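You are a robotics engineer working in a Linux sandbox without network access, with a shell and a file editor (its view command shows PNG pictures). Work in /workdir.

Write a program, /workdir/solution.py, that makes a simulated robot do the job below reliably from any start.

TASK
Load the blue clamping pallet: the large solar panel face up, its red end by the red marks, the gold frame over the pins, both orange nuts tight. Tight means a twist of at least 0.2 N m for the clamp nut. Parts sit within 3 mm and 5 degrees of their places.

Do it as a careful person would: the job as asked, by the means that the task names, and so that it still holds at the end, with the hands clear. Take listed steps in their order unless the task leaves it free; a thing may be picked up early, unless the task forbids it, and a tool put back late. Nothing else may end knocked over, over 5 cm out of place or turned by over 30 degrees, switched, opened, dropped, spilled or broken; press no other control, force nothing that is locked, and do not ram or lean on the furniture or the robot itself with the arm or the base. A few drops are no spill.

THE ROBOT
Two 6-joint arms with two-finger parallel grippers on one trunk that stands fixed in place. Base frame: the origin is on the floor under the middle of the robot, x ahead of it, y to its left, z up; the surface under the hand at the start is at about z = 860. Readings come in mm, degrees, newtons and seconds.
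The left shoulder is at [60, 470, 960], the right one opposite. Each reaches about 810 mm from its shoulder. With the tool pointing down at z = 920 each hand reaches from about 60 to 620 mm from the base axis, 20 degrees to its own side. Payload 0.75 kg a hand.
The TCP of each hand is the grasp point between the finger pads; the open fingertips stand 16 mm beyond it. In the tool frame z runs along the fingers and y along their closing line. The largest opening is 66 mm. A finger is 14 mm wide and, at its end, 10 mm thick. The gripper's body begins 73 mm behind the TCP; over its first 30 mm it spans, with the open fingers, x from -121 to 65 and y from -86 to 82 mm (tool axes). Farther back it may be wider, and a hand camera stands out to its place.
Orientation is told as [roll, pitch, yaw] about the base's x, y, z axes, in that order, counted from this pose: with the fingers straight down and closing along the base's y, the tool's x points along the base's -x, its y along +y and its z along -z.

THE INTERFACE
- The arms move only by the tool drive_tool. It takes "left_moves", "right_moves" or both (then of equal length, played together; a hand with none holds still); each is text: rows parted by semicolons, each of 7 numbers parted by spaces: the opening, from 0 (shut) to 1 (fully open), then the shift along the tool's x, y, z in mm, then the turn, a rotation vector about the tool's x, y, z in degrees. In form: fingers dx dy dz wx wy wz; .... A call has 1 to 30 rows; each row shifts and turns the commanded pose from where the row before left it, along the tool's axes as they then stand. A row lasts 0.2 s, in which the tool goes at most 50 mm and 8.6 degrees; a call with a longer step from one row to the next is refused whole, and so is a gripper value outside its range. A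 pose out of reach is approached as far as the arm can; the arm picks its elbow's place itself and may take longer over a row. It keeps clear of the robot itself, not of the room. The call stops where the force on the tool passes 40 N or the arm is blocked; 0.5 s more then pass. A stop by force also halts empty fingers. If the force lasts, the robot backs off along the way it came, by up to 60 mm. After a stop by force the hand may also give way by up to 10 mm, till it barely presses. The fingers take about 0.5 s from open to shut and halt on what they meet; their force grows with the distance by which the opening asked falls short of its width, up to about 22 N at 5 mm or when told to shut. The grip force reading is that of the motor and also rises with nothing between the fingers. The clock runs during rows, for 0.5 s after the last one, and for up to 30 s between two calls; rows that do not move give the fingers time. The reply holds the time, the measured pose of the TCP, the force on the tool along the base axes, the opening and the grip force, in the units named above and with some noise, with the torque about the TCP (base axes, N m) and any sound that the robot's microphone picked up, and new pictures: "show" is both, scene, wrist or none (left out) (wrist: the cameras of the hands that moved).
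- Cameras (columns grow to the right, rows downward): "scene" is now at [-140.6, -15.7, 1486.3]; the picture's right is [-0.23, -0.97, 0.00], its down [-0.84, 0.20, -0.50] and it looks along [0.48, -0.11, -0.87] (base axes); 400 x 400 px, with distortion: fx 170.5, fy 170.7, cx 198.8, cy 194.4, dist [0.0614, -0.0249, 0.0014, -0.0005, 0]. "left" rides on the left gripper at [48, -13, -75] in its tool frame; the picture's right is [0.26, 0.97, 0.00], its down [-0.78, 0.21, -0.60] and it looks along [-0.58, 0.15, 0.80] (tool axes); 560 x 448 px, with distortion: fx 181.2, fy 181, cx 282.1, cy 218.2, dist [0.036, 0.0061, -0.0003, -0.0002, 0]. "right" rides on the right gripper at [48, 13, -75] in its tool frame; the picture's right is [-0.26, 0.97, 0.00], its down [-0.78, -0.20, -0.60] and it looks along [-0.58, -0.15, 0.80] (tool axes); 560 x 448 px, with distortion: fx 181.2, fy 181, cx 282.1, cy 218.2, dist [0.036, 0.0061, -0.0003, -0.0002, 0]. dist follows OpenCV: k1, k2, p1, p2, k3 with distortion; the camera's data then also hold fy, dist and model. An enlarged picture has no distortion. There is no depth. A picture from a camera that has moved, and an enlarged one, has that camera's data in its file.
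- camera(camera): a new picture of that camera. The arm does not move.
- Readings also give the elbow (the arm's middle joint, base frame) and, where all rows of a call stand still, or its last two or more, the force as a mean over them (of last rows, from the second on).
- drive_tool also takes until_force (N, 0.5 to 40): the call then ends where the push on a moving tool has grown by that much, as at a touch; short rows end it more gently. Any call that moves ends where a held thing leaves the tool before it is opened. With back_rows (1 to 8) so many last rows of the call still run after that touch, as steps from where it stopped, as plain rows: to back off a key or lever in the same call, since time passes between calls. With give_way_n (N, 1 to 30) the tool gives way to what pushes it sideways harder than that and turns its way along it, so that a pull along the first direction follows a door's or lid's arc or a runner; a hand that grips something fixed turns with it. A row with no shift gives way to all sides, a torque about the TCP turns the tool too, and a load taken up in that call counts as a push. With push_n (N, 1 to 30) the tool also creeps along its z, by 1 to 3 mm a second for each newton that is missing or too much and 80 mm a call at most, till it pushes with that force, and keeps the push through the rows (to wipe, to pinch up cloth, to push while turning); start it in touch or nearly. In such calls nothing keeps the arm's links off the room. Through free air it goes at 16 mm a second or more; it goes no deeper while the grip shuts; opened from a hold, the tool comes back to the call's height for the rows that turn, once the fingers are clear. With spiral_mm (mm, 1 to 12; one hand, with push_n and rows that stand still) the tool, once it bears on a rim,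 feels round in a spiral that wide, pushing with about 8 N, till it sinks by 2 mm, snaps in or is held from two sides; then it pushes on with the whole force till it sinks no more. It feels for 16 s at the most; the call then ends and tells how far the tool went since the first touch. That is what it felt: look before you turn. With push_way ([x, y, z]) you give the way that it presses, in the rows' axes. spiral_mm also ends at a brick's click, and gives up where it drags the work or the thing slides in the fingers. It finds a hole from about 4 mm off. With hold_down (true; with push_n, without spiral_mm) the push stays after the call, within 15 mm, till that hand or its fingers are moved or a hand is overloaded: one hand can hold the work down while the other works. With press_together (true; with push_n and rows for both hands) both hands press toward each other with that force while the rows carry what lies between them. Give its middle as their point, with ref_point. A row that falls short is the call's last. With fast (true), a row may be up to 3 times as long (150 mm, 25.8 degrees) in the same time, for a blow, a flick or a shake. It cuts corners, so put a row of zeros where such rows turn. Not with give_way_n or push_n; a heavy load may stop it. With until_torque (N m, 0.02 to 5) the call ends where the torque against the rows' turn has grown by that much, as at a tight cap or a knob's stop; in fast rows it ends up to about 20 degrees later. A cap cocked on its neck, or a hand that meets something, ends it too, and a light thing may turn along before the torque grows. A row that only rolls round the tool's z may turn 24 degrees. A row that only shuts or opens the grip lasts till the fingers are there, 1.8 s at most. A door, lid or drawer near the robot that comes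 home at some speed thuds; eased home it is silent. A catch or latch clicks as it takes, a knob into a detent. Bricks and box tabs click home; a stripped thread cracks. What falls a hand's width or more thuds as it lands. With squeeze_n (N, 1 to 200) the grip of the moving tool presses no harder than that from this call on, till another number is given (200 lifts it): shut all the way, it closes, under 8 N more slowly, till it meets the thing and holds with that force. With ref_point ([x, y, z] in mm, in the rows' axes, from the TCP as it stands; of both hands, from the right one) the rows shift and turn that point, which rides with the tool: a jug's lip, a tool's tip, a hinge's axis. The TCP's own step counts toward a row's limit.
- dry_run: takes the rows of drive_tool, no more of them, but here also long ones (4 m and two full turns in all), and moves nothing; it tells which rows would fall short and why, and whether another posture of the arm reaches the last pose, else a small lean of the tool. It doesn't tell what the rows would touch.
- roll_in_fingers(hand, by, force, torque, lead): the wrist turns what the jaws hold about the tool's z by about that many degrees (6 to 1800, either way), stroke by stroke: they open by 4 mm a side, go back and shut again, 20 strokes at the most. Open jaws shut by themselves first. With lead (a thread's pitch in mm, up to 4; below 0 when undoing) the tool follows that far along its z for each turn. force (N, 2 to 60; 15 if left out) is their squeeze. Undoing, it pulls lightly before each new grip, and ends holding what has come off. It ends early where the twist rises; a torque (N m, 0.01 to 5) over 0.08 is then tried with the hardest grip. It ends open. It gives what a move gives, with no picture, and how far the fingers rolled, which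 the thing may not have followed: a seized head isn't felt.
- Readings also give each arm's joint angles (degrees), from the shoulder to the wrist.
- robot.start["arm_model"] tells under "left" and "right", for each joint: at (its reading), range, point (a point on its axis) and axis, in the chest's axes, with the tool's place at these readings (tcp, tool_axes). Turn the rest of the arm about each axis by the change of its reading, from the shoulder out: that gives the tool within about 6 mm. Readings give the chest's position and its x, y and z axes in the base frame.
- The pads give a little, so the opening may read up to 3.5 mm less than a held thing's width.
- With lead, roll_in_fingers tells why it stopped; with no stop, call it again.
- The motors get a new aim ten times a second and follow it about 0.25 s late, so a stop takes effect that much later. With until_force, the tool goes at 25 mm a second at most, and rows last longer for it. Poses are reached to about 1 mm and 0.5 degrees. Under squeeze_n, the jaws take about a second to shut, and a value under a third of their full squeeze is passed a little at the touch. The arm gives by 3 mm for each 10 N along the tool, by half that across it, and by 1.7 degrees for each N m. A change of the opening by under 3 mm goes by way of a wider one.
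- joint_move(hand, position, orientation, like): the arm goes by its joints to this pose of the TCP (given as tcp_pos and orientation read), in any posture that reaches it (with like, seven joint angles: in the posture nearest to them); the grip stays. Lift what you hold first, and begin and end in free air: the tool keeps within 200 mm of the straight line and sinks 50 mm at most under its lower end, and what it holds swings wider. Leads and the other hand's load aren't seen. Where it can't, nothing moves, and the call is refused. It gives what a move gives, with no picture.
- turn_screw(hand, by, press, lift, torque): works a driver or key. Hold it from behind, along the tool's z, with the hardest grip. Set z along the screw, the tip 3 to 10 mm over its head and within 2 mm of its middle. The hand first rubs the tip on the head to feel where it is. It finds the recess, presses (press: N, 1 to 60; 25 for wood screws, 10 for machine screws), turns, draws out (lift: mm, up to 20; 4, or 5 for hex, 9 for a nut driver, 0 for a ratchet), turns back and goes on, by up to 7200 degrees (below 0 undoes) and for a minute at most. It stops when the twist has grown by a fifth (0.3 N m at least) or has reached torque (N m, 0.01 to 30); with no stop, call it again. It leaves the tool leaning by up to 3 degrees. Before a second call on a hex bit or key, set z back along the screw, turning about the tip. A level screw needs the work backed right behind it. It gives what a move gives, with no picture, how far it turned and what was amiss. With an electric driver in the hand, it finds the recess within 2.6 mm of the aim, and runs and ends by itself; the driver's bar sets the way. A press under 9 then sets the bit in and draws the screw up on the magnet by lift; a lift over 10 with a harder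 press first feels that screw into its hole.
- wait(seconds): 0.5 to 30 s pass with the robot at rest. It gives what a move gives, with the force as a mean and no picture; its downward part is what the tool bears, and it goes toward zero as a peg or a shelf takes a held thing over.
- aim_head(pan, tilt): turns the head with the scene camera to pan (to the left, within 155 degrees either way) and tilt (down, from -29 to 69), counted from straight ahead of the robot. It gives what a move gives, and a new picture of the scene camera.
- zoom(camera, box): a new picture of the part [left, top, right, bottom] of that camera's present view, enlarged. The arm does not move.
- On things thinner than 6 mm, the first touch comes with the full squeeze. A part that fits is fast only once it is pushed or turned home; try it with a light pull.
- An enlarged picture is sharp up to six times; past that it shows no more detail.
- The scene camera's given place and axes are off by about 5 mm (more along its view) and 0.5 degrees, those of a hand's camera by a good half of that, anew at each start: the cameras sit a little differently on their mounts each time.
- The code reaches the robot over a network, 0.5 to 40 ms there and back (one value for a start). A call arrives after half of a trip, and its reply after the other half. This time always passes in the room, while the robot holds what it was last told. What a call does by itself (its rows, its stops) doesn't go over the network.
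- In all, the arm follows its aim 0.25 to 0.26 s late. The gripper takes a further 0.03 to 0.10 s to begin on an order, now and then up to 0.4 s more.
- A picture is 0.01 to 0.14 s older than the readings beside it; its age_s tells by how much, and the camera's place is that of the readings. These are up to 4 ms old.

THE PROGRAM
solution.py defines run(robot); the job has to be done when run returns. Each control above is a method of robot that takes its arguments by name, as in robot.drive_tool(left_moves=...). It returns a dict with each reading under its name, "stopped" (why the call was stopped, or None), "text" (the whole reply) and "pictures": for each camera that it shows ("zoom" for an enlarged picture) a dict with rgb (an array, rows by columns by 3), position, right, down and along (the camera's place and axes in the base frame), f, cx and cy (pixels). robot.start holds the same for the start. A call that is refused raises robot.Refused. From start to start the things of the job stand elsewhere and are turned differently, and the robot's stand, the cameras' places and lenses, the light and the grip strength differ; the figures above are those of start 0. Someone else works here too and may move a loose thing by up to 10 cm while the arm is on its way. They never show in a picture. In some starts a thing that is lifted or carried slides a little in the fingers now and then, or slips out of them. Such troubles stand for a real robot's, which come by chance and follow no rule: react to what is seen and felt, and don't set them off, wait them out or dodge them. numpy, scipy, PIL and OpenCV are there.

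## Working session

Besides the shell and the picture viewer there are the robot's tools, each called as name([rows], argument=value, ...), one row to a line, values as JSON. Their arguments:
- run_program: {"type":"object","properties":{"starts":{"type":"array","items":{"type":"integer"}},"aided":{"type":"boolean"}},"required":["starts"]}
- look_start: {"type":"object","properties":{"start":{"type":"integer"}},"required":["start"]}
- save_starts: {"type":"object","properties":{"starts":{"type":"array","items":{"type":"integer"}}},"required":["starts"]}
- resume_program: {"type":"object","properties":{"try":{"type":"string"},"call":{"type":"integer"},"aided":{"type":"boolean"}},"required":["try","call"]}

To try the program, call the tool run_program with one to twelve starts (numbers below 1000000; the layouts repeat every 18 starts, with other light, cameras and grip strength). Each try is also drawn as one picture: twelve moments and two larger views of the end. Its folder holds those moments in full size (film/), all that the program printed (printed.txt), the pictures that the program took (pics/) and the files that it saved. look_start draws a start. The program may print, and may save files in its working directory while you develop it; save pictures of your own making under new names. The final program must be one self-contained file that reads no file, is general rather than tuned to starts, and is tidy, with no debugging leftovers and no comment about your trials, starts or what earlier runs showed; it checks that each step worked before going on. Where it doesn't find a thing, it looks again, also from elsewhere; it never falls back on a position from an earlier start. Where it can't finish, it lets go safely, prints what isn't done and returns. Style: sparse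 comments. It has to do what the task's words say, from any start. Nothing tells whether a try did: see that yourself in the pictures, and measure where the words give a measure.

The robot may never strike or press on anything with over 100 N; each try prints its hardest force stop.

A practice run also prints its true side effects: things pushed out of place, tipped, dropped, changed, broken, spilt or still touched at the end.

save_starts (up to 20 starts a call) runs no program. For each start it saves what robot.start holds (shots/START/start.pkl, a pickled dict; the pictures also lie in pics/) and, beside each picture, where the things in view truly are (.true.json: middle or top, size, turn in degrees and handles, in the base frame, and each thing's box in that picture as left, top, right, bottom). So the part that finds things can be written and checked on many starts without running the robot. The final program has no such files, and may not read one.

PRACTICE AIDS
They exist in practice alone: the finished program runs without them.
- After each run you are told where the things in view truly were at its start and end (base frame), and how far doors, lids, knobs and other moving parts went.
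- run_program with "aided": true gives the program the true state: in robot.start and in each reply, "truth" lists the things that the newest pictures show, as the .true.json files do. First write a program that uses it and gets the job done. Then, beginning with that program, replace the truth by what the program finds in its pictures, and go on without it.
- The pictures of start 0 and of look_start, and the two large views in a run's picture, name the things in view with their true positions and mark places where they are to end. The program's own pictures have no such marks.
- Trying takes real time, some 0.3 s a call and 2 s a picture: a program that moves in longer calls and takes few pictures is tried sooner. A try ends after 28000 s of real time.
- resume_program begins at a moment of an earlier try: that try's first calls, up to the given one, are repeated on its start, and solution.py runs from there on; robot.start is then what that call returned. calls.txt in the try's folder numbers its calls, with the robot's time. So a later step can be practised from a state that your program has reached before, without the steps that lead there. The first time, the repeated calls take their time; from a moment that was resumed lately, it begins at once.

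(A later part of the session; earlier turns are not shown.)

```bash
cd /workdir && cat src/d_3_job.py
```

```text
# ---------------------------------------------------------------- the job

FIRM = (3, 3, 1, 0.5, 0.5, 2)
STROKE, NUT_GRIP = 160.0, 6.0
PITCH, LEAD_IN, NUT_CLEARANCE = 1.0, 1.25, 0.25
ENOUGH_TORQUE = (0.34, 0.33, 0.31, 0.3, 0.29, 0.28, 0.27, 0.26, 0.25, 0.24, 0.23, 0.22)


class Job:
    def __init__(self, robot):
        self.arms = {hand: Arm(robot, hand) for hand in SIDE}
        self.bench = Bench(robot)
        self.plan = Planner(self.bench)
        self.arm = self.home = None
        self.surveyed = self.inspected = False

    # -------- seeing

    def calibrate(self):
        for arm in self.arms.values():
            arm.park()
            found = [arm.find_camera()]
            for yaw in (-60, 20):
                if found[-1][0] < 0.85:
                    arm.move(upright(330, 330 * SIDE[arm.hand], 1010, yaw * SIDE[arm.hand]))
                    found.append(arm.find_camera())
            arm.mount = max(found, key=lambda f: f[0])[1]
            arm.park()

    def survey(self):
        for arm in self.arms.values():
            arm.park()
        self.arm, self.inspected = None, False
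        for pan, tilt in ((0, 50), (-15, 56), (15, 44)):
            missing = [part for part in self.bench.survey(self.bench.scene_views(pan, tilt)) if part is not self.bench.board]
            if not missing:
                self.surveyed = True
                if self.bench.right is None:
                    for arm in self.arms.values():
                        arm.controls = self.bench.front + BENCH_DEPTH + 25
                    self.bench.right = min(part.footprint()[:, 1].min() for part in self.bench.loose()) - 22
                return
        raise Trouble("the %s cannot be found" % missing[0].name)

    def picture(self, *parts, margin=0.0):
        arm = self.arm
        if arm.held:
            self.bench.put(arm.held, arm.at @ arm.held_at)
        points = np.vstack([carry(part.T, part.shape.corners) for part in parts])
        return arm.view(np.vstack([points + (x, y, 0) for x in (-margin, margin) for y in (-margin, margin)]))

    def see(self, part, view=None, reach=0.0, doubt=None, anyhow=False):
        """Measure a part with the working hand's camera, searching within `reach` of where it was, and at any height and tilt if asked."""
        arm, bench = self.arm, self.bench
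        view = view or self.picture(part, margin=0.6 * reach)
        if arm.held not in (None, part):
            view = view.without(arm.held.solids())
        guesses = [part.T]
        if reach:
            places = bench.seek(part, [view], around(part.T, reach), [part.T[2, 3]], yaw_of(part.T) + np.arange(-16, 17, 4))
            guesses += [pose(T[:3, 3], turn((0, 0, yaw_of(T) - yaw_of(part.T))) @ part.T[:3, :3]) for T in places]
        if anyhow:
            places = bench.seek(part, [view], around(part.T, reach), TABLE + np.arange(0, 31, 10), yaw_of(part.T) + np.arange(-16, 17, 4))
            guesses += part.leaning(places)
        fit = bench.fit(part, [view], guesses, doubt)
        if fit is None:
            raise Trouble("the %s is not where it was" % part.name)
        lies_flat = part.dragged and not arm.held and not doubt and fit.share > 0.7 and part.T[2, 3] < TABLE + 5
        bench.put(part, arm.level(fit.T) if lies_flat else fit.T)
        if part is arm.held:
            arm.held_at = inv(arm.at) @ part.T

    def face(self, part, aside=0.0):
        """Bring the camera to where it shows the whole part."""
        way = part.T[:2, 3] - shoulder(self.arm.hand)[:2]
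        self.arm.opening = 1.0
        self.arm.hover(upright(*part.T[:2, 3], TABLE + 110, np.degrees(np.arctan2(way[1], way[0]))) @ flat(70, aside, 0))

    def use(self, hand):
        """Make this arm the working one: the other goes aside, and this one takes its bearings on the pallet."""
        arm, pallet = self.arms[hand], self.bench.pallet
        if self.arm is not arm:
            if self.arm:
                self.arm.park()
            self.arm, sightings = arm, []
            for aside in (-45, 45) if arm.doubt[5, 5] > 1 else (0,):
                self.face(pallet, aside)
                self.see(pallet, reach=45)
                self.see(pallet)
                sightings.append(arm.sighting(pallet.T))
            arm.correct(lambda offsets: (sightings[0](offsets) - sightings[-1](offsets))[:2, 3], (0.7, 0.7))
            self.bench.put(pallet, sightings[-1](arm.offsets))
            if self.home is None:
                self.home = place_of(pallet.T)
            note("USE", hand, arm.offsets, np.sqrt(np.diag(arm.doubt)), brief(pallet.T))  # dev
        return arm

    def inspect(self, part):
        """Measure how a part lies on others, such as the board: the room for the fingers depends on it."""
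        board = self.bench.board
        self.use("right" if part.T[1, 3] < 40 else "left")
        self.face(part)
        self.see(part, reach=40, anyhow=True)
        self.see(part)
        if board.T is not None and np.linalg.norm(board.T[:2, 3] - part.T[:2, 3]) < 170:
            view = self.picture(board, margin=20).without(part.solids())
            guesses = self.bench.seek(board, [view], around(board.T, 35), [TABLE], yaw_of(board.T) + np.arange(-8, 9, 2))
            fit = self.bench.fit(board, [view], [board.T, *guesses])
            board.T = fit.T if fit else board.T
        self.inspected = True

    # -------- handling

    def approach(self, part, hand, k):
        """Bring the open fingers close over a part, set for its k-th grip."""
        arm, grip = self.use(hand), part.grips[k]
        note("TAKE", part.name, hand, k, untwist(grip @ pose((0, 0, TIP), DOWN)))  # dev
        arm.opening = part.opening / OPENING
        arm.hover(part.T @ grip)
        self.see(part, reach=35)
        if overreach(hand, part.T @ grip) > FULL_STRETCH - EASY_STRETCH or self.plan.taking(part)[list(SIDE).index(hand), k] > BARRED + 200:
            raise Misfit("the %s needs another grip" % part.name)
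        for above in (28, 14):
            if arm.lower(part.T @ grip, above):
                raise Trouble("the fingers met something over the %s" % part.name)
            self.see(part)

    def take(self, part, hand, k):
        """Close the fingers on a part. A grip that fails costs more from then on."""
        part.costs[k] += 5
        self.approach(part, hand, k)
        arm, grip = self.arm, part.grips[k]
        thin = part is self.bench.panel
        arm.lower(part.T @ grip, -4 if thin else 0, 8 if thin else 3)
        note("  down", arm.lack(part.T @ grip), arm.force)  # dev
        if -arm.lack(part.T @ grip)[2] > part.slack + 1.5:
            raise Trouble("the fingers did not get down beside the %s" % part.name)
        for _ in range(4):
            if arm.lack(part.T @ grip)[2] > (4 if thin else 1.5):
                arm.nudge(raised(part.T @ grip, -2 * thin))
        arm.bear(3 if thin else 0)
        arm.fingers(0)
        note("  shut", arm.width, arm.force, arm.lack(part.T @ grip))  # dev
        self.check_grip(part)
        arm.held, arm.held_at = part, inv(arm.at) @ part.T
        part.costs[k] -= 5

    def check_grip(self, part):
        if not self.arm.holds(part):
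            raise Trouble("the %s is not held" % part.name)

    def lift(self):
        arm = self.arm
        with contextlib.suppress(Trouble):
            self.see(arm.held, reach=8)
        arm.rise()
        self.check_grip(arm.held)
        self.see(arm.held)
        note("  held", untwist(inv(arm.held_at) @ pose((0, 0, TIP), DOWN)))  # dev

    def release(self):
        arm, part = self.arm, self.arm.held
        arm.bear(3)
        self.bench.put(part, arm.at @ arm.held_at)
        arm.held = None
        arm.fingers(part.opening)
        arm.rise()

    def lay_down(self):
        """Lay the held part on a free place of the table, from where it can be loaded."""
        arm, grip = self.arm, inv(self.arm.held_at)
        target = arm.above(flats(self.plan.best_place(arm.held, arm.hand, grip)) @ grip, TABLE)
        note("LAY", brief(target @ arm.held_at))  # dev
        arm.hover(target)
        arm.lower(target, -3, 8)
        self.release()

    def shift(self, part, hand, k, goal):
        """Bring a part to another place on the table; heavy ones slide there."""
        note("SHIFT", part.name, hand, k, place_of(part.T), goal)  # dev
        planned, dragged = yaw_of(part.T), part.dragged and part.T[2, 3] < TABLE + 5
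        self.take(part, hand, k)
        arm = self.arm
        if dragged:
            start = place_of(part.T)
            start[2] = planned + wrap(start[2] - planned)
            stops = flats(np.linspace(start, goal, 9)) @ inv(flats(start)) @ arm.at
            arm.move(*stops[1:], step=8)
            arm.nudge(stops[-1])
            self.check_grip(part)
            self.release()
        else:
            self.lift()
            self.lay_down()
        self.see(part, reach=20, anyhow=not dragged)

    def slide(self, part):
        """Draw a part out onto the bare table: under the shut fingertips, or with them in its window."""
        hand, lean, way = self.plan.best_slide(part)
        note("SLIDE", part.name, hand, lean, place_of(part.T), way)  # dev
        arm = self.use(hand)
        arm.opening = 1.0
        arm.hover(touch_pose(part, hand, lean))
        self.see(part, reach=20)
        arm.fingers(0)
        if not arm.lower(touch_pose(part, hand, lean), -5, 10):
            raise Trouble("the %s was not felt" % part.name)
        if not part.middle:
            way = way + 12 * unit(way)
        start, steps = raised(arm.at, 0 if part.middle else 2), int(np.linalg.norm(way) / 4) + 1
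        arm.trim = np.zeros(6)
        for k in range(1, steps + 1):
            z = min(start[2, 3], arm.at[2, 3]) if part.middle else start[2, 3]
            q = arm.joints_at(shifted(start, way * k / steps + (0, 0, z - start[2, 3])))
            arm.go([raised(arm.aim_for(q, q - arm.joints), -5 if part.middle else 0)])
            note("   slide", arm.at[:3, 3], arm.force)  # dev
        arm.rise()
        self.surveyed = False

    def align(self, seat, reach=0.0):
        """Measure the held part and the pallet in one picture. Tells the tool's goal and how far the part is off its seat."""
        arm, pallet = self.arm, self.bench.pallet
        self.check_grip(arm.held)
        view = self.picture(pallet, arm.held, margin=0.5 * reach)
        self.see(arm.held, self.picture(arm.held) if arm.held in self.bench.nuts else view)
        self.see(pallet, view, reach, (15, 15, 2, 1, 1, 8) if reach else FIRM)
        off = untwist(inv(pallet.T @ seat) @ arm.held.T)
        note("  off", off, arm.force)  # dev
        return pallet.T @ seat @ inv(arm.held_at), off

    def insert(self, seat, entry, play, depth):
        """Lower the held part into its seat. It enters `entry` above it and must come within `depth` of it.
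        Where it lands beside the seat, the next try is aimed that much the other way."""
        arm, lead = self.arm, np.zeros(3)
        arm.hover(self.bench.pallet.T @ seat @ inv(arm.held_at))
        target, off = self.align(seat, 25)
        if overreach(arm.hand, target) > FULL_STRETCH - EASY_STRETCH:
            raise Trouble("the pallet is out of reach")
        for above in (entry + 13, entry + 5):
            arm.lower(target, above)
            target, off = self.align(seat)
        for _ in range(7):
            arm.lower(shifted(target, lead), -4, entry + 8)
            target, off = self.align(seat)
            if off[2] < depth and np.abs(off[:2]).max() < play:
                return
            lead[:2] = np.clip(lead[:2] + 0.8 * arm.lack(target)[:2], -3, 3)
            arm.move(raised(arm.at, max(7, entry + 5 - off[2])), step=5)
            target, off = self.align(seat)
        raise Trouble("the %s does not go into its place" % arm.held.name)

    def off_seat(self, part, seat):
        """How far a part that was let go on the pallet is off its seat."""
        pallet = self.bench.pallet
        view = self.picture(pallet)
        self.see(part, self.picture(part) if part in self.bench.nuts else view)
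        self.see(pallet, view.without(part.solids()), doubt=FIRM)
        off = untwist(inv(pallet.T @ seat) @ part.T)
        note("  SEATED", part.name, off)  # dev
        return off

    def turn_over(self, panel):
        """Let a panel that lay face down hang from the fingers just past upright, so that it tips onto its back."""
        arm = self.arm
        tools, costs = self.plan.tipping(panel)
        target = tools[costs[list(SIDE).index(arm.hand)].argmin()]
        over = upright(*target[:3, 3], sum(heading(arm.hand, target)))
        note("TIP", brief(target @ inv(TIPPING)), costs.min(1), brief(target @ arm.held_at))  # dev
        arm.move(raised(arm.at, target[2, 3] - arm.at[2, 3]), over, target, step=15)
        self.check_grip(panel)
        note("  tipping", arm.lack(target), arm.joints, arm.force, *[t for t in truth(LAST[0], "large solar panel")])  # dev
        arm.held, panel.T, self.surveyed = None, target @ inv(TIPPING), False
        arm.fingers(OPENING)
        arm.move(over)

    def place_panel(self, panel):
        """Lay the panel into its nest; where the fingers would meet the pallet first, it drops the last bit."""
        pallet, seat = self.bench.pallet, panel.seats[0]
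        tips = corners((-7, 7, -36, 36, TIP, TIP))
        tips = np.vstack([tips, tips * (1, 0.76, 1)])
        stands = excess(pallet.depth(carry(pallet.T @ seat @ inv(self.arm.held_at), tips)).max(), 0)
        note("  stands", stands)  # dev
        self.insert(raised(seat, stands), 2, 1.3, 1.5)
        self.release()
        off = self.off_seat(panel, seat)
        if np.abs(off[:3]).max() < 1.6 and np.abs(off[3:5]).max() < 1.3 and abs(off[5]) < 3:
            panel.seat, panel.done, pallet.shape = seat, True, pallet_with_panel(*off[:2])

    def place_frame(self, frame):
        seat = frame.seats[0]
        self.insert(seat, 15, 2.5, 3)
        self.release()
        if np.abs(self.off_seat(frame, seat)).max() < 2.5:
            frame.seat, frame.done, self.bench.pallet.shape = seat, True, PALLET_WITH_FRAME

    def place_nut(self, nut):
        """Set the held nut on a stud, the camera looking along the pallet and the wrist free to turn on."""
        arm, seat = self.arm, self.bench.open_seats(nut)[0]
        twisted = heading(arm.hand, self.bench.pallet.T @ seat @ pose(R=DOWN))[1]
        arm.held_at = pose(arm.held_at[:3, 3], DOWN)
        self.insert(seat @ flat(0, 0, 0, (twisted + 25) % 180 - 25 - twisted), 0, 1.8, 1.5)
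        nut.seat = raised(seat, -LEAD_IN)
        self.screw(nut)

    # -------- the nuts

    def nut_gap(self, nut):
        """The height of a nut on its stud over the frame. The pallet may have swung round with it."""
        pallet = self.bench.pallet
        self.see(nut, reach=8)
        lies, stud = nut.T, carry(pallet.T, nut.seat[:3, 3])
        turns = [flat(*lies[:2, 3], stud[2], by) @ pose(-stud) @ pallet.T for by in (0, -7, -14, -21, -28)]
        fit = self.bench.fit(pallet, [self.picture(pallet, margin=20)], turns, (5, 5, 2, 0.5, 0.5, 4), 0.75)
        if fit is None:
            raise Trouble("the pallet is not where it was")
        self.bench.put(pallet, fit.T)
        nut.T = lies
        x, y, z = carry(inv(pallet.T), lies[:3, 3])
        note("  nut at", x, y, z, brief(pallet.T), *tr(self.arm))  # dev
        if np.hypot(x - nut.seat[0, 3], y) > 4:
            raise Trouble("the nut is not on its stud")
        return z - FRAME_TOP

    def wind_back(self, nut, wrist):
        """Open the fingers and turn them back, well over the frame."""
        arm = self.arm
        arm.bear()
        arm.fingers(nut.opening)
        arm.move(arm.above(arm.at, self.bench.pallet.T[2, 3] + FRAME_TOP + 10))
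        arm.roll(wrist - arm.joints[5])

    def regrip(self, nut, height):
        """Close the open fingers on a nut again, with their tips at this height."""
        arm = self.arm
        target = upright(*nut.T[:2, 3], height + TIP, sum(heading(arm.hand, arm.at)))
        arm.settle(target, (1, 1, 1.5))
        arm.fingers(0)
        note("  regrip", arm.lack(target))  # dev
        self.check_grip(nut)

    def screw(self, nut):
        """Run the gripped nut down its stud by counted turns. It stops just short of the frame, which thus stays level,
        and the loose pallet does not turn with it."""
        arm, gap, snug = self.arm, nut.seat[2, 3] - FRAME_TOP, False
        arm.held = None
        for stroke in range(14):
            arm.bear(8 if gap > 4.5 else 5)
            while gap > NUT_CLEARANCE + 0.02 and arm.joints[5] < STROKE - 5 and not snug:
                by = min(STROKE - arm.joints[5], 360 * (gap - NUT_CLEARANCE) / PITCH, 360 if gap > 2.5 else 40)
                gap -= PITCH * by / 360
                nut.seat = flat(nut.seat[0, 3], 0, FRAME_TOP + gap)
                arm.roll(by)
                snug = gap < 2.5 and arm.torque > 0.19
                note("   run", gap, arm.torque) if gap < 2.5 else 0  # dev
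            self.wind_back(nut, -STROKE)
            gap = max(gap, self.nut_gap(nut) - 1.6)
            if gap < NUT_CLEARANCE + 0.1 or snug and gap < 2.5:
                nut.down = True
                arm.rise()
                return
            self.regrip(nut, self.bench.pallet.T[2, 3] + FRAME_TOP + NUT_GRIP + 0.5 * gap)
            if stroke >= 4 and gap > 3.2:
                arm.held, arm.held_at, nut.seat = nut, inv(arm.at) @ nut.T, None
                raise Trouble("the nut does not take the thread")
        raise Trouble("the nut does not run down")

    def brace(self, nut, hand):
        """Keep the pallet from turning with the other hand, its fingers round the other nut. Tells that arm."""
        pallet, other = self.bench.pallet, next(name for name in SIDE if name != hand)
        twin = next(each for each in self.bench.nuts if each is not nut)
        self.use(hand)
        stands = pallet.T
        arm = self.use(other)
        grip = inv(twin.seat) @ braces(nut)[self.plan.bracing(nut, pallet.T)[list(SIDE).index(other)].argmin()]
        arm.opening = 1.0
        arm.hover(raised(twin.T @ grip, 45))
        for above in (40, 20):
            arm.lower(twin.T @ grip, above)
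            guesses = [twin.T @ flat(x, y, 0) for x, y in ((0, 0), (-4, 0), (4, 0), (0, -4), (0, 4))]
            fit = self.bench.fit(twin, [self.picture(twin, margin=8)], guesses, (4, 4, 3, 0.2, 0.2, 0.2))
            twin.T = fit.T if fit and fit.share > 0.7 else twin.T
        arm.lower(twin.T @ grip, 0, 3)
        arm.settle(twin.T @ grip, 2)
        note("  BRACE", other, arm.lack(twin.T @ grip), arm.force)  # dev
        self.straddle(arm, twin)
        self.arm = self.arms[hand]
        self.bench.put(pallet, stands)
        return arm

    def straddle(self, arm, nut):
        """Feel that a nut is between the fingers, then give it a little play, so that the arms do not strain against each other."""
        arm.fingers(0)
        note("  straddle", arm.width)  # dev
        if not arm.holds(nut):
            raise Trouble("the pallet is not held")
        arm.fingers(arm.width + 5)

    def twist(self, nut, last, widths):
        """Turn the gripped nut by steps till the wrist is at `last`, or the nut stalls and the fingers ride up from its
        flats onto its corners. The torque counts only while the fingertips are clear of the frame."""
        arm, torques, narrowest = self.arm, [0.0], np.inf
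        arm.bear(4)
        while arm.joints[5] < last - 5 and len(torques) < 50 and np.mean(torques[-3:]) < 0.38:
            arm.roll(min(last - arm.joints[5], 6 if max(nut.torque, *torques) > 0.15 else 20))
            note("   twist", "%.0f T %.2f w %.1f h %.1f" % (arm.joints[5], arm.torque - np.median(arm.idle_torques), arm.width, arm.at[2, 3] - TIP - nut.T[2, 3]), *tr(arm))  # dev
            if arm.at[2, 3] - TIP < nut.T[2, 3] + 2.5:
                return
            torques.append(arm.torque - np.median(arm.idle_torques))
            widths.append(arm.width)
            nut.torque = max(nut.torque, np.mean(torques[-2:]))
            narrowest = min(narrowest, arm.width)
            if narrowest < min(widths) + 0.35 and arm.width > narrowest + 0.19:
                nut.stalls += nut.torque > 0.15
                return
            if torques[-1] > 0.15:
                last = min(last, arm.joints[5] + 70)

    def tighten(self, nut, hand, k):
        """Twist a nut tight while the other hand steadies the pallet, keeping the gripper's long side away from that hand."""
        holder = self.brace(nut, hand)
        self.approach(nut, hand, k)
        arm, widths, anchor = self.arm, [], nut.T[:2, 3]
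        toward = yaw_of(self.bench.pallet.T) + (180 if nut.seat[0, 3] > 0 else 0)
        facing = wrap(arm.joints[5] + sum(heading(hand, arm.at)) - toward)
        first, last = np.clip((facing - 300, facing - 60) if facing > 0 else (facing + 60, facing + 300), -STROKE, STROKE)
        for stroke in range(20):
            self.wind_back(nut, first - 10)
            if stroke:
                self.straddle(holder, nut)
            for _ in range(2):
                arm.roll(5)
                arm.idle_torques.append(arm.torque)
            self.see(nut, reach=6)
            self.regrip(nut, nut.T[2, 3] + NUT_GRIP)
            for _ in range(3):
                if np.linalg.norm(anchor - arm.at[:2, 3]) > 3:
                    arm.nudge(shifted(arm.at, np.r_[anchor - arm.at[:2, 3], 0]))
            nut.T = shifted(nut.T, np.r_[arm.at[:2, 3] - nut.T[:2, 3], 0])
            self.twist(nut, last, widths)
            note("TIGHT", nut.torque, nut.stalls, np.median(arm.idle_torques), arm.at[:2, 3] - anchor)  # dev
            if nut.torque > ENOUGH_TORQUE[min(nut.stalls, len(ENOUGH_TORQUE) - 1)]:
                nut.done = True
                self.hands_off()
                return
        raise Trouble("the nut does not come tight")

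    # -------- the order of the work

    def pending(self):
        """The parts that are still to be loaded, in their order."""
        bench = self.bench
        if all(nut.down for nut in bench.nuts):
            nuts = sorted(bench.nuts, key=lambda nut: self.plan.loading(nut).min())
        else:
            nuts = sorted(bench.nuts, key=lambda nut: (nut.down, nut.seat is None, np.linalg.norm(nut.T[:2, 3] - bench.pallet.T[:2, 3])))
        return [part for part in (bench.panel, bench.frame, *nuts) if not part.done]

    def load(self, part, hand, k):
        """The part's next step, with this hand and grip."""
        if part.down:
            self.tighten(part, hand, k)
            return
        self.take(part, hand, k)
        if part.seat is not None:
            self.screw(part)
        else:
            self.lift()
            {PANEL: self.place_panel, PANEL_BACK: self.turn_over, FRAME: self.place_frame, NUT: self.place_nut}[part.shape](part)

    def prepare(self, part, later):
        """Move the pallet or the part, so that one grip reaches both the part and its seat."""
        move = self.plan.next_move(part, later)
        if move:
            self.shift(*move)
        elif part.seat is None:
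            self.slide(part)
        else:
            raise Trouble("the pallet cannot be brought within reach")

    def bring_home(self):
        """Slide the pallet back toward where it stood. Tells whether it is as near as it can be brought."""
        def away(poses):
            turned = wrap(np.degrees(np.arctan2(poses[..., 1, 0], poses[..., 0, 0])) - self.home[2])
            return np.hypot(np.linalg.norm(poses[..., :2, 3] - self.home[:2], axis=-1), 1.5 * turned)

        pallet = self.bench.pallet
        if away(pallet.T) < 32:
            return True
        best, hand, k, goal = self.plan.best_move(pallet, lambda poses: 5 * away(poses))
        if hand is None or away(flats(goal)) > away(pallet.T) - 10:
            return True
        self.shift(pallet, hand, k, goal)
        return False

    def advance(self):
        """Do the next piece of the job. Tells whether any was left."""
        bench = self.bench
        if not self.surveyed:
            self.survey()
        parts = self.pending()
        if not parts:
            return not self.bring_home()
        part = parts[0]
        if part.seat is None and not self.inspected:
            self.inspect(part)
        cost = self.plan.loading(part)
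        if cost.min() < BARRED:
            hand, k = np.unravel_index(cost.argmin(), cost.shape)
            self.load(part, list(SIDE)[hand], part.seating[k])
        else:
            self.prepare(part, parts[1:])
        return True

    def hands_off(self):
        """Open the fingers and take the hands aside, the working one first."""
        for arm in sorted(self.arms.values(), key=lambda arm: arm is not self.arm):
            arm.held = None
            if not arm.parked:
                for step in (arm.bear, lambda: arm.fingers(max(arm.width + 9, 38)), arm.rise, arm.park):
                    with contextlib.suppress(Trouble, arm.robot.Refused):
                        step()
        self.arm = None

    def let_go(self):
        """After a trouble: lay down what the hand carries, and take the hands away."""
        arm = self.arm
        with contextlib.suppress(Trouble):
            if arm and arm.held and arm.held.seat is None and (arm.at @ arm.held_at)[2, 3] > TABLE + 5:
                self.check_grip(arm.held)
                self.lay_down()
        self.hands_off()


def run(robot):
    job = Job(robot)
    bench, troubles = job.bench, []
    job.calibrate()
    for _ in range(70):
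        try:
            if len(troubles) > 24 or not job.advance():
                break
        except (Trouble, robot.Refused) as trouble:
            note("TROUBLE", trouble)  # dev
            troubles.append(trouble)
            job.surveyed &= isinstance(trouble, Misfit)
            job.let_go()
    job.hands_off()
    left = [part.name for part in (bench.panel, bench.frame, *bench.nuts) if not part.done]
    if left:
        print("Not done: %s. Last trouble: %s." % (", ".join(left), troubles[-1] if troubles else "too many moves"))
    else:
        print("The pallet is loaded and both nuts are tight.")
```

```bash
cd /workdir && cat src/d_1_scene.py src/d_2_plan.py
```

```text
# ---------------------------------------------------------------- the things on the bench

BENCH_DEPTH = 275.0


def grip_pose(width, tip, station, flip, lean, roll):
    """A tool pose in a part's own frame; `tip` is the height of the higher finger's lowest corner."""
    R = turn((roll, 0, 0)) @ turn((0, 0, flip)) @ turn((0, -lean, 0)) @ DOWN
    height = tip + np.abs(np.sin(np.radians([lean, roll]))) @ (7, -width / 2)
    return pose((station, 0, height), R) @ pose((0, 0, -TIP))


class Part:
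    """A loose thing. `T` is where it lies; `seat` is its place on the pallet, once it is there.

    A grip is `width` wide and puts the fingertips at the height `tip`, or at most `slack` higher. Grips farther from
    the middle or more leaning than `seating` allows serve only to move the thing about, or to turn it over.
    A nut is `down` when it has been run down its stud, and `done` when it has borne enough `torque`."""

    def __init__(self, name, shape, doubt, width=0, opening=OPENING, tip=0, slack=3, stations=(0,), flips=(0, 180), leans=(0,),
                 rolls=(0,), seating=(0, 0), seats=(), dragged=False, extra=()):
        self.name, self.shape, self.doubt, self.seats, self.dragged = name, shape, doubt, seats, dragged
        self.width, self.opening, self.tip, self.slack = width, opening, tip, slack
        self.T = self.seat = None
        self.down = self.done = False
        self.torque, self.stalls = 0.0, 0
        self.boxes = np.array([*shape.boxes, *extra])
        self.half = np.abs(shape.corners[:, :2]).max(0)
        self.middle = max((box[5] for box in self.boxes if box[0] < 0 < box[1] and box[2] < 0 < box[3]), default=0)
        options = np.array(list(itertools.product(stations, flips, leans, rolls)), float)
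        self.grips = np.array([grip_pose(width, tip, *option) for option in options])
        station, _, lean, roll = np.abs(options.T)
        self.costs = 25 * (station / self.half[0]) ** 2 + lean / 3 + (lean / 10) ** 2 + (roll / 4) ** 2
        self.placing = np.flatnonzero((station <= seating[0]) & (lean <= seating[1]))
        self.turning = np.flatnonzero((options[:, 0] * self.grips[:, 0, 2] < -8) & (lean > 30))

    @property
    def seating(self):
        """The grips that serve for the part's next step."""
        return self.turning if self.shape is PANEL_BACK else self.placing

    def leaning(self, places):
        """These level poses, and the same as they would be with one side resting on something."""
        tilts = [(0, 0, 0)] if self.shape is NUT else [(0, 0, 0), (20, 0, 0), (-20, 0, 0), (0, 12, 0), (0, -12, 0)]
        return [T @ pose(R=turn(tilt)) for T in places for tilt in tilts]

    def solids(self):
        return [carry(self.T, points) for points in self.shape.solids]

    def footprint(self):
        x, y = (np.linspace(-h, h, int(h / 5) + 2) for h in self.half)
        return carry(self.T, [(i, j, 0) for i in x for j in y])[:, :2]

    def depth(self, points):
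        """How far points lie under this part's upper surface."""
        local = carry(inv(self.T), points)[..., None, :]
        over = ((local[..., :2] > self.boxes[:, [0, 2]] - 1) & (local[..., :2] < self.boxes[:, [1, 3]] + 1)).all(-1)
        return np.where(over, self.boxes[:, 5] - local[..., 2], -99).max(-1)


def room(half, poses, points):
    """The gap between a rectangle at each of these poses and the nearest of the points."""
    gaps = []
    for some in np.array_split(poses, len(poses) // 500 + 1):
        local = (points - some[:, None, :2, 3]) @ some[:, :2, :2]
        gaps.append((np.abs(local) - half).max(-1).min(-1))
    return np.concatenate(gaps)


def front_edge(views):
    """The x of the bench's front edge: a step in brightness, with a slot every 40 mm behind it."""
    xs = np.arange(190.0, 720)
    ground = np.stack(np.meshgrid(xs, np.arange(-150.0, 400, 4), [TABLE], indexing="ij"), -1)[:, :, 0]
    rows = [view.sample(view.rgb.min(2) / np.percentile(view.rgb, 80), view.project(ground), np.nan) for view in views]
    light = np.nan_to_num(np.ma.median(np.ma.masked_invalid(np.hstack(rows)), 1).filled(0))
    slot = np.minimum(np.roll(light, 8), np.roll(light, -8)) - light
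    scores = [slot[k + 20:k + 221:40].sum() + 2 * (light[k + 2:k + 14].mean() - light[k - 12:k - 1].mean()) for k in range(12, 300)]
    return xs[12 + np.argmax(scores)]


class Bench:
    """What lies where, as last seen."""

    def __init__(self, robot):
        self.robot = robot
        self.pallet = Part("pallet", PALLET, (15, 15, 15, 6, 6, 8), 58.3, tip=12, stations=(-35, 35), leans=(0, 10, 20, 30, 36), dragged=True)
        self.panel = Part("panel", PANEL, (15, 15, 15, 12, 12, 8), 50, 59, slack=1, stations=(-27, -16, -8, 0, 8, 16, 27),
                          leans=(-10, 0, 10, 20, 30, 35), rolls=(-13, -7, 0, 7, 13), seating=(27, 30), seats=[flat(0, 0, PAD_TOP)])
        self.frame = Part("frame", FRAME, (15, 15, 15, 10, 6, 8), 56, tip=1.5, stations=(-55, 0, 55), leans=(-10, 0, 10, 20, 30, 36),
                          seating=(0, 20), seats=[flat(0, 0, PAD_TOP + 3)], dragged=True)
        self.nuts = [Part("nut", NUT, (15, 15, 4, 0.2, 0.2, 0.2), 25, 38, tip=5, flips=range(0, 360, 30), leans=(0, 15, 30),
                          seats=[flat(x, 0, STUD_TOP) for x in (STUD_X, -STUD_X)]) for _ in range(2)]
        self.board = Part("board", BOARD, (15, 15, 2, 1, 1, 8), extra=RIBS)
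        self.parts = [self.pallet, self.frame, self.panel, *self.nuts, self.board]
        self.front = self.right = None

    def loose(self, *but):
        return [p for p in self.parts if p.T is not None and p.seat is None and p not in but]

    def open_seats(self, part):
        if part.seat is not None:
            return [part.seat]
        taken = [nut.seat[0, 3] for nut in self.nuts if nut.seat is not None]
        return [seat for seat in part.seats if seat[0, 3] not in taken]

    def put(self, part, T):
        part.T = T
        for rider in self.parts:
            if rider.seat is not None and part is self.pallet:
                rider.T = T @ rider.seat

    def fit(self, part, views, guesses, doubt=None, enough=1.1):
        """The best fit from these guesses, or None where the part does not show there. The first is also tried at close range."""
        def merit(fit):
            sunk = carry(fit.T, part.shape.corners)[:, 2].min() < TABLE - 8
            return fit.count * fit.share ** 2 * (0.5 if sunk else 1)

        if part is self.pallet and not self.frame.done:
            views = [view.without_colour(GOLD) for view in views]
        fits = [Fit(views, part.shape, T, doubt or part.doubt, (6, 4, 3, 3)) for T in guesses[:1]]
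        for T in guesses:
            if not any(f.share > enough and f.count > 100 for f in fits):
                fits.append(Fit(views, part.shape, T, doubt or part.doubt))
        fit = max(fits, key=merit, default=None)
        if fit: note("  fit", part.name, len(VIEWS) - 1, fit.count, fit.share, brief(fit.T), fit.spread)  # dev
        if fit and VIEWS and views[0].pic is VIEWS[-1]["pic"]: VIEWS[-1]["fits"].append((shape_name(part.shape), fit.T, views[0].hidden))  # dev
        if fit is None or fit.count < 30 or fit.share < 0.45:
            return None
        turned = fit.T @ flat(0, 0, 0, 180)
        if part.shape in END_MARKS and END_MARKS[part.shape](views, turned) > END_MARKS[part.shape](views, fit.T) + 1:
            note("  FLIP", part.name)  # dev
            fit.T = turned
        return fit

    def seek(self, part, views, area, levels, yaws=range(0, 360, 5), count=1):
        yaws = [np.median(yaws)] if part in self.nuts else yaws
        places = [place for level in levels for place in search(views, part.shape, area, level, yaws, count)]
        note("  seek", part.name, [(round(float(s), 2), brief(T)[:4]) for s, T in places])  # dev
        return [T for score, T in places if score > max(0.06, 0.6 * max(score for score, _ in places))]

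    def scene_views(self, pan, tilt):
        whole = self.robot.aim_head(pan=pan, tilt=tilt)["pictures"]["scene"]
        near, far = (240, 620) if self.front is None else (self.front, self.front + BENCH_DEPTH + 80)
        views = []
        for y in (-280, 20, 320):
            uv = project(whole, carry(inv(camera_pose(whole)), corners((near, far, y - 170, y + 170, TABLE, TABLE))))
            pic = self.robot.zoom(camera="scene", box=box_round(whole, uv, 6))["pictures"]["zoom"]
            views.append(View(pic, camera_pose(pic)))
        return views

    def survey(self, views):
        """Find all that is not yet on the pallet. Tells what is missing."""
        if self.front is None:
            self.front = front_edge(views)
            note("front", self.front)  # dev
        missing, found = [], []
        for part in self.parts:
            if part in self.nuts and part.seat is not None and not part.down and self.pallet in found:
                fit = self.fit(part, views, [part.T], (5, 5, 2, 0.2, 0.2, 0.2))
                if fit is None or np.linalg.norm(fit.T[:3, 3] - part.T[:3, 3]) > 7:
                    part.seat = None
            if part.seat is None and not self.find(part, views, found):
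                missing.append(part)
            else:
                found.append(part)
        return missing

    def sightings(self, part, views, found):
        """Fits of a part: on the front of the bench, then all round its last place, then on top of the pallet."""
        area = (self.front - 10, self.front + BENCH_DEPTH, -420, 580)
        others = [p for p in self.parts if p is not self.pallet and (p in self.nuts and p.seat is not None or p in found and p.seat is None)]
        clear = [view.without([solid for other in others for solid in other.solids()]) for view in views]
        free = [view.without(self.pallet.solids()) for view in clear] if self.pallet in found else clear
        doubt = (15, 15, 15, 12, 12, 8) if part is self.panel else (15, 15, 1, 0.5, 0.5, 8)
        for part.shape in (PANEL, PANEL_BACK) if part is self.panel else (part.shape,):
            yield self.fit(part, free, self.seek(part, free, area, [TABLE], count=3), doubt)
            if part.T is not None:
                yield self.fit(part, free, self.seek(part, free, around(part.T, 115), [TABLE], count=2), doubt)
            if self.pallet in found and part is not self.board:
                places = self.seek(part, clear, around(self.pallet.T, 110), [TABLE + 15, TABLE + 30], count=2)
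                yield self.fit(part, clear, part.leaning(places))

    def plausible(self, part, views, fit):
        """The pallet's ends look much like the panel's face, and the ink pad further behind much like its back."""
        if part.shape is PANEL:
            return red_marks(PANEL, views, fit.T) > 1
        return part.shape is not PANEL_BACK or fit.T[0, 3] < self.front + BENCH_DEPTH + 10

    def find(self, part, views, found):
        fit = next((fit for fit in self.sightings(part, views, found) if fit and self.plausible(part, views, fit)), None)
        if fit:
            self.put(part, fit.T)
            if part in self.nuts and self.frame.done:
                x, y, z = carry(inv(self.pallet.T), fit.T[:3, 3])
                for seat in self.open_seats(part):
                    if np.hypot(x - seat[0, 3], y) < 7 and z > FRAME_TOP - 6:
                        part.seat = flat(seat[0, 3], 0, FRAME_TOP)
        return fit is not None


def around(T, reach):
    return T[0, 3] - reach, T[0, 3] + reach, T[1, 3] - reach, T[1, 3] + reach


def key_hole(views, T):
    """How much the spot where the frame's key hole should be differs from the gold beside it."""
    spots = np.array([(x, y, 0) for x in (-1, 0, 1) for y in (-1, 0, 1)]) + (*KEY, 8)
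    pairs = [(view.colour_at(carry(T, spots)), view.colour_at(carry(T, spots - (0, 12, 0)))) for view in views]
    return max((np.linalg.norm(hole.mean(0) - gold.mean(0)) / 25 for hole, gold in pairs if len(hole) and len(gold)), default=np.nan)


def red_marks(shape, views, T):
    """How red the spots are where a shape's red marks should be."""
    spots = [(x, y, box[5]) for box in shape.boxes[shape.boxes[:, 6] == RED]
             for x in np.linspace(*box[:2], 5)[1:-1] for y in np.linspace(*box[2:4], 12)[1:-1]]
    r, g, b = np.log(np.vstack([view.colour_at(carry(T, spots)) for view in views]) + 12).T
    return excess(np.median(r - g - excess(g, b)), 0) / 0.12 if len(r) > 5 else 0


END_MARKS = {FRAME: key_hole, PANEL: functools.partial(red_marks, PANEL), PALLET: functools.partial(red_marks, PALLET)}


# ---------------------------------------------------------------- choosing grips and moves

BARRED = 1000.0
SPARE = 12.0
BRACES = np.array([flat(0, 0, 0, flip) @ grip_pose(0, 4, 4, 0, 52, 0) for flip in (0, -20, 20, -36, 36)])
TIPPING = flat(-28, 0, 112) @ grip_pose(0, 0, 0, 0, -68, 0)
BODY = np.array([(x, y * side, -73.0) for x, y in ((-121, 30), (-38, 86), (32, 86), (65, 28)) for side in (1, -1)])


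def bar(over):
    return np.where(over > 0, BARRED + 10 * over, 0)


class Planner:
    """Costs come as arrays over (..., hand, grip); BARRED or more means that it cannot be done."""

    def __init__(self, bench):
        self.bench = bench

    def strain(self, tools, spare=0.0):
        """The cost of tool poses, by the arm's reach and by the room under the gripper's body."""
        body = carry_all(tools, BODY)
        floor = TABLE + np.interp(body[..., 0] - self.bench.front, (270, 280, 310, 320), (38, 66, 66, 88))
        overs = [np.maximum(overreach(hand, tools) + spare, 2 * (floor - body[..., 2]).max(-1)) for hand in SIDE]
        return np.stack([bar(over) + 0.2 * excess(over, -25) for over in overs], -2)

    def taking(self, part):
        """The cost of gripping a part where it lies, with the things round it in the fingers' way."""
        lowest = carry(part.T, part.shape.corners)[:, 2].min() - TABLE
        tools = raised(part.T, -lowest if lowest < 2.5 else 0) @ part.grips
        across = np.linspace(part.width / 2 + 2, part.opening / 2 + 10, 6)
        tips = carry_all(tools, np.array([(x, y, TIP) for x in (-7, 0, 7) for y in (*across, *-across)]))
        others = [p for p in self.bench.parts if p.T is not None and p is not part and (p.seat is None or part is not self.bench.pallet)]
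        rise = np.max([TABLE - tips[..., 2]] + [p.depth(tips) for p in others], (0, 2))
        return self.strain(tools) + bar(rise - part.slack) + 4 * np.clip(rise, -2, 3) + 8 + 60 * np.abs(tools[:, 2, 1]) + part.costs

    def bracing(self, nut, poses, spare=0.0):
        """The cost of steadying the pallet against a nut's twist; the hand must come from its own side."""
        tools = poses[..., None, :, :] @ braces(nut)
        across = np.stack([-SIDE[hand] * tools[..., 1, 2] for hand in SIDE], -2)
        return self.strain(tools, spare) + bar(100 * (0.5 - across)) - 20 * (across - 0.8) + (0, 5, 5, 14, 14)

    def tipping(self, panel):
        """Tool poses that hold a panel just past upright over a free place, and their cost."""
        goals, cost = self.free_places(panel, margin=22)
        tools = flats(goals) @ TIPPING
        return tools, self.strain(tools) + cost + 0.5 * excess(self.bench.front + 110, goals[:, 0])

    def seating(self, part, pallet, grips):
        """The cost of holding a part in its seat, with the pallet where it is or at supposed poses."""
        poses, spare = (self.bench.pallet.T, 0) if pallet is None else (pallet, SPARE)
        if part.down:
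            tools = (poses @ part.seat)[..., None, :, :] @ part.grips[grips]
            facing = np.sign(part.seat[0, 3]) * part.grips[grips, 0, 0]
            return self.strain(tools, spare) + bar(facing - 0.1) + self.bracing(part, poses, spare).min(-1, keepdims=True)[..., ::-1, :]
        if part.shape is PANEL_BACK:
            return self.tipping(part)[1].min(-1, keepdims=True, initial=BARRED) + np.zeros(poses.shape[:-2] + (1, 1))
        if part in self.bench.nuts:
            tools = [(poses @ seat)[..., None, :, :] @ part.grips[part.seating] for seat in self.bench.open_seats(part)]
            return sum(self.strain(each, spare).min(-1, keepdims=True) for each in tools)
        return self.strain((poses @ part.seats[0])[..., None, :, :] @ part.grips[grips], spare)

    def loading(self, part, pallet=None, lies=None):
        """The cost of bringing a part to its seat with one of its seating grips; `lies` are supposed poses of it."""
        if lies is not None:
            grips = part.seating[np.abs(part.grips[part.seating, 2, 1]) < 0.01]
            return self.strain(lies[:, None] @ part.grips[grips], SPARE) + part.costs[grips] + self.seating(part, None, grips)
        if part.seat is not None and pallet is not None:
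            return self.seating(part, pallet, part.seating)
        take = self.taking(part)[:, part.seating]
        few = np.arange(len(part.seating)) if pallet is None else np.unique(take.argsort()[:, :30])
        return take[:, few] + self.seating(part, pallet, part.seating[few])

    def gap(self, part, places, *ignored):
        """The free room round a part at these places."""
        bench, poses = self.bench, flats(places.reshape(-1, 3))
        middle = np.abs(poses[:, 0, 3] - bench.front - BENCH_DEPTH / 2)
        along, across = (np.abs(poses[:, :2, :2]) @ part.half).T
        gap = np.minimum(BENCH_DEPTH / 2 + 8 - middle - along, poses[:, 1, 3] - across - bench.right)
        for other in bench.loose(part, *ignored):
            near = np.linalg.norm(poses[:, :2, 3] - other.T[:2, 3], axis=1) < np.hypot(*part.half) + np.hypot(*other.half) + 40
            if near.any():
                gap[near] = np.minimum(gap[near], room(part.half, poses[near], other.footprint()))
        return gap.reshape(places.shape[:-1])

    def free_places(self, part, dragged=False, turning=True, margin=18):
        """Places that the part can be brought to, each with a cost for its distance and its lack of room."""
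        start, front = place_of(part.T), self.bench.front
        turns = [0] if part in self.bench.nuts or not turning else range(-105, 106, 15) if dragged else range(-180, 180, 20)
        xs, ys = np.arange(front + 25, front + BENCH_DEPTH, 10), np.arange(self.bench.right + 25, 400, 10)
        goals = np.array(list(itertools.product(xs, ys, start[2] + np.array(turns))))
        goals = goals[self.gap(part, goals) > margin]
        if dragged:
            under = [other for other in self.bench.loose(part) if room(part.half, part.T[None], other.footprint())[0] < -4]
            least = min(margin if turning else margin / 4, self.gap(part, start, *under) - 2)
            for t in np.arange(1, 10) / 10:
                goals = goals[self.gap(part, start + (goals - start) * t, *under) > least]
        gap = self.gap(part, goals)
        return goals, 0.03 * np.linalg.norm(goals - start, axis=1) + 0.3 * excess(40, gap) + 3 * excess(21, gap)

    def best_move(self, part, outlook):
        """The move of a part after which `outlook` of its pose is lowest: (cost, hand, grip, place)."""
        dragged = part.dragged and part.T[2, 3] < TABLE + 5
        goals, cost = self.free_places(part, dragged, margin=14 if dragged else 18)
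        taking = self.taking(part)
        tried = np.unique(taking.argsort()[:, :20])
        tools = flats(goals)[:, None] @ part.grips[tried]
        grips = taking[:, tried] + self.strain(tools, SPARE / 2)
        for k, hand in enumerate(SIDE):
            spin = sum(heading(hand, tools)) - sum(heading(hand, part.T @ part.grips[tried]))
            grips[:, k] += BARRED * (dragged & (np.abs(spin - goals[:, 2:] + yaw_of(part.T)) > 90))
        able = grips.min((1, 2), initial=np.inf) < BARRED
        if not able.any():
            return np.inf, None, None, None
        goals, grips = goals[able], grips[able]
        total = grips + (cost[able] + outlook(flats(goals)))[:, None, None]
        goal, hand, grip = np.unravel_index(np.where(grips < BARRED, total, np.inf).argmin(), total.shape)
        return total[goal, hand, grip], list(SIDE)[hand], tried[grip], goals[goal]

    def next_move(self, part, later):
        """What to move so that a part can be loaded: (thing, hand, grip, place), or None where no grip helps."""
        pallet = self.bench.pallet

        def ahead(poses=None):
            return 0.02 * sum(cheapest(self.loading(other, poses)) for other in later)

        def part_move():
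            return (*self.best_move(part, lambda poses: cheapest(self.loading(part, lies=poses)) + ahead()), part)

        def making_room(poses):
            totals, stands = np.full(len(poses), np.inf), pallet.T
            useful = np.flatnonzero(cheapest(self.seating(part, poses, part.seating)) < BARRED)
            for k in useful[::len(useful) // 25 + 1]:
                pallet.T = poses[k]
                totals[k] = part_move()[0]
            pallet.T = stands
            return totals

        moves = [(*self.best_move(pallet, lambda poses: cheapest(self.loading(part, poses)) + ahead(poses)), pallet)]
        if part.seat is None:
            moves.append(part_move())
            if min(move[0] for move in moves) >= BARRED:
                moves.append((*self.best_move(pallet, making_room), pallet))
        cost, hand, grip, place, thing = min(moves, key=lambda move: move[0])
        note("PLAN", part.name, np.array([m[0] for m in moves]))  # dev
        nearer = cost < self.loading(part).min() + ahead() and (part.seat is not None or self.taking(part).min() < BARRED)
        return (thing, hand, grip, place) if cost < BARRED or nearer else None

    def best_place(self, part, hand, grip):
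        """Where to lay down a part that this hand holds by this grip."""
        goals, cost = self.free_places(part)
        if not len(goals):
            raise Trouble("there is no room for the %s" % part.name)
        strain = self.strain(flats(goals)[:, None] @ grip, SPARE / 2)[:, list(SIDE).index(hand), 0]
        return goals[(cost + strain + 9 * strain * (strain >= BARRED) + cheapest(self.loading(part, lies=flats(goals)))).argmin()]

    def best_slide(self, part):
        """How to draw a part that no grip fits to the nearest place where one does: (hand, the tool's lean, way)."""
        for margin in (18, 12, 4):
            goals, cost = self.free_places(part, dragged=True, turning=False, margin=margin)
            cost = 5 * cost + cheapest(self.strain(flats(goals)[:, None] @ part.grips, 2 * SPARE) + part.costs)
            ways = np.c_[goals[:, :2] - part.T[:2, 3], np.zeros(len(goals))]
            options = []
            for (k, hand), lean in itertools.product(enumerate(SIDE), (0, 15, 25, 33)):
                tools = np.tile(touch_pose(part, hand, lean), (len(ways) + 1, 1, 1))
                tools[1:, :3, 3] += ways
                strain = self.strain(tools, SPARE / 2)[k]
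                options += [(total, hand, lean, way) for total, way in zip(cost + strain[0] + strain[1:] + lean / 2, ways)
                            if total < BARRED and np.linalg.norm(way) > 10]
            if options:
                return min(options, key=lambda option: option[0])[1:]
        raise Trouble("the %s cannot be brought to the pallet" % part.name)


def braces(nut):
    """Tool poses on the pallet that straddle the other nut and lean well away from this one."""
    return flat(-nut.seat[0, 3], 0, FRAME_TOP, 0 if nut.seat[0, 3] > 0 else 180) @ BRACES


def touch_pose(part, hand, lean):
    """The shut fingertips on the middle of a part, pointing away from the shoulder."""
    x, y, z = carry(part.T, (0, 0, part.middle))
    return flat(x, y, z, np.degrees(np.arctan2(y - shoulder(hand)[1], x - shoulder(hand)[0]))) @ grip_pose(0, 0, 0, 0, lean, 0)


def cheapest(cost):
    return cost.min((-2, -1))
```

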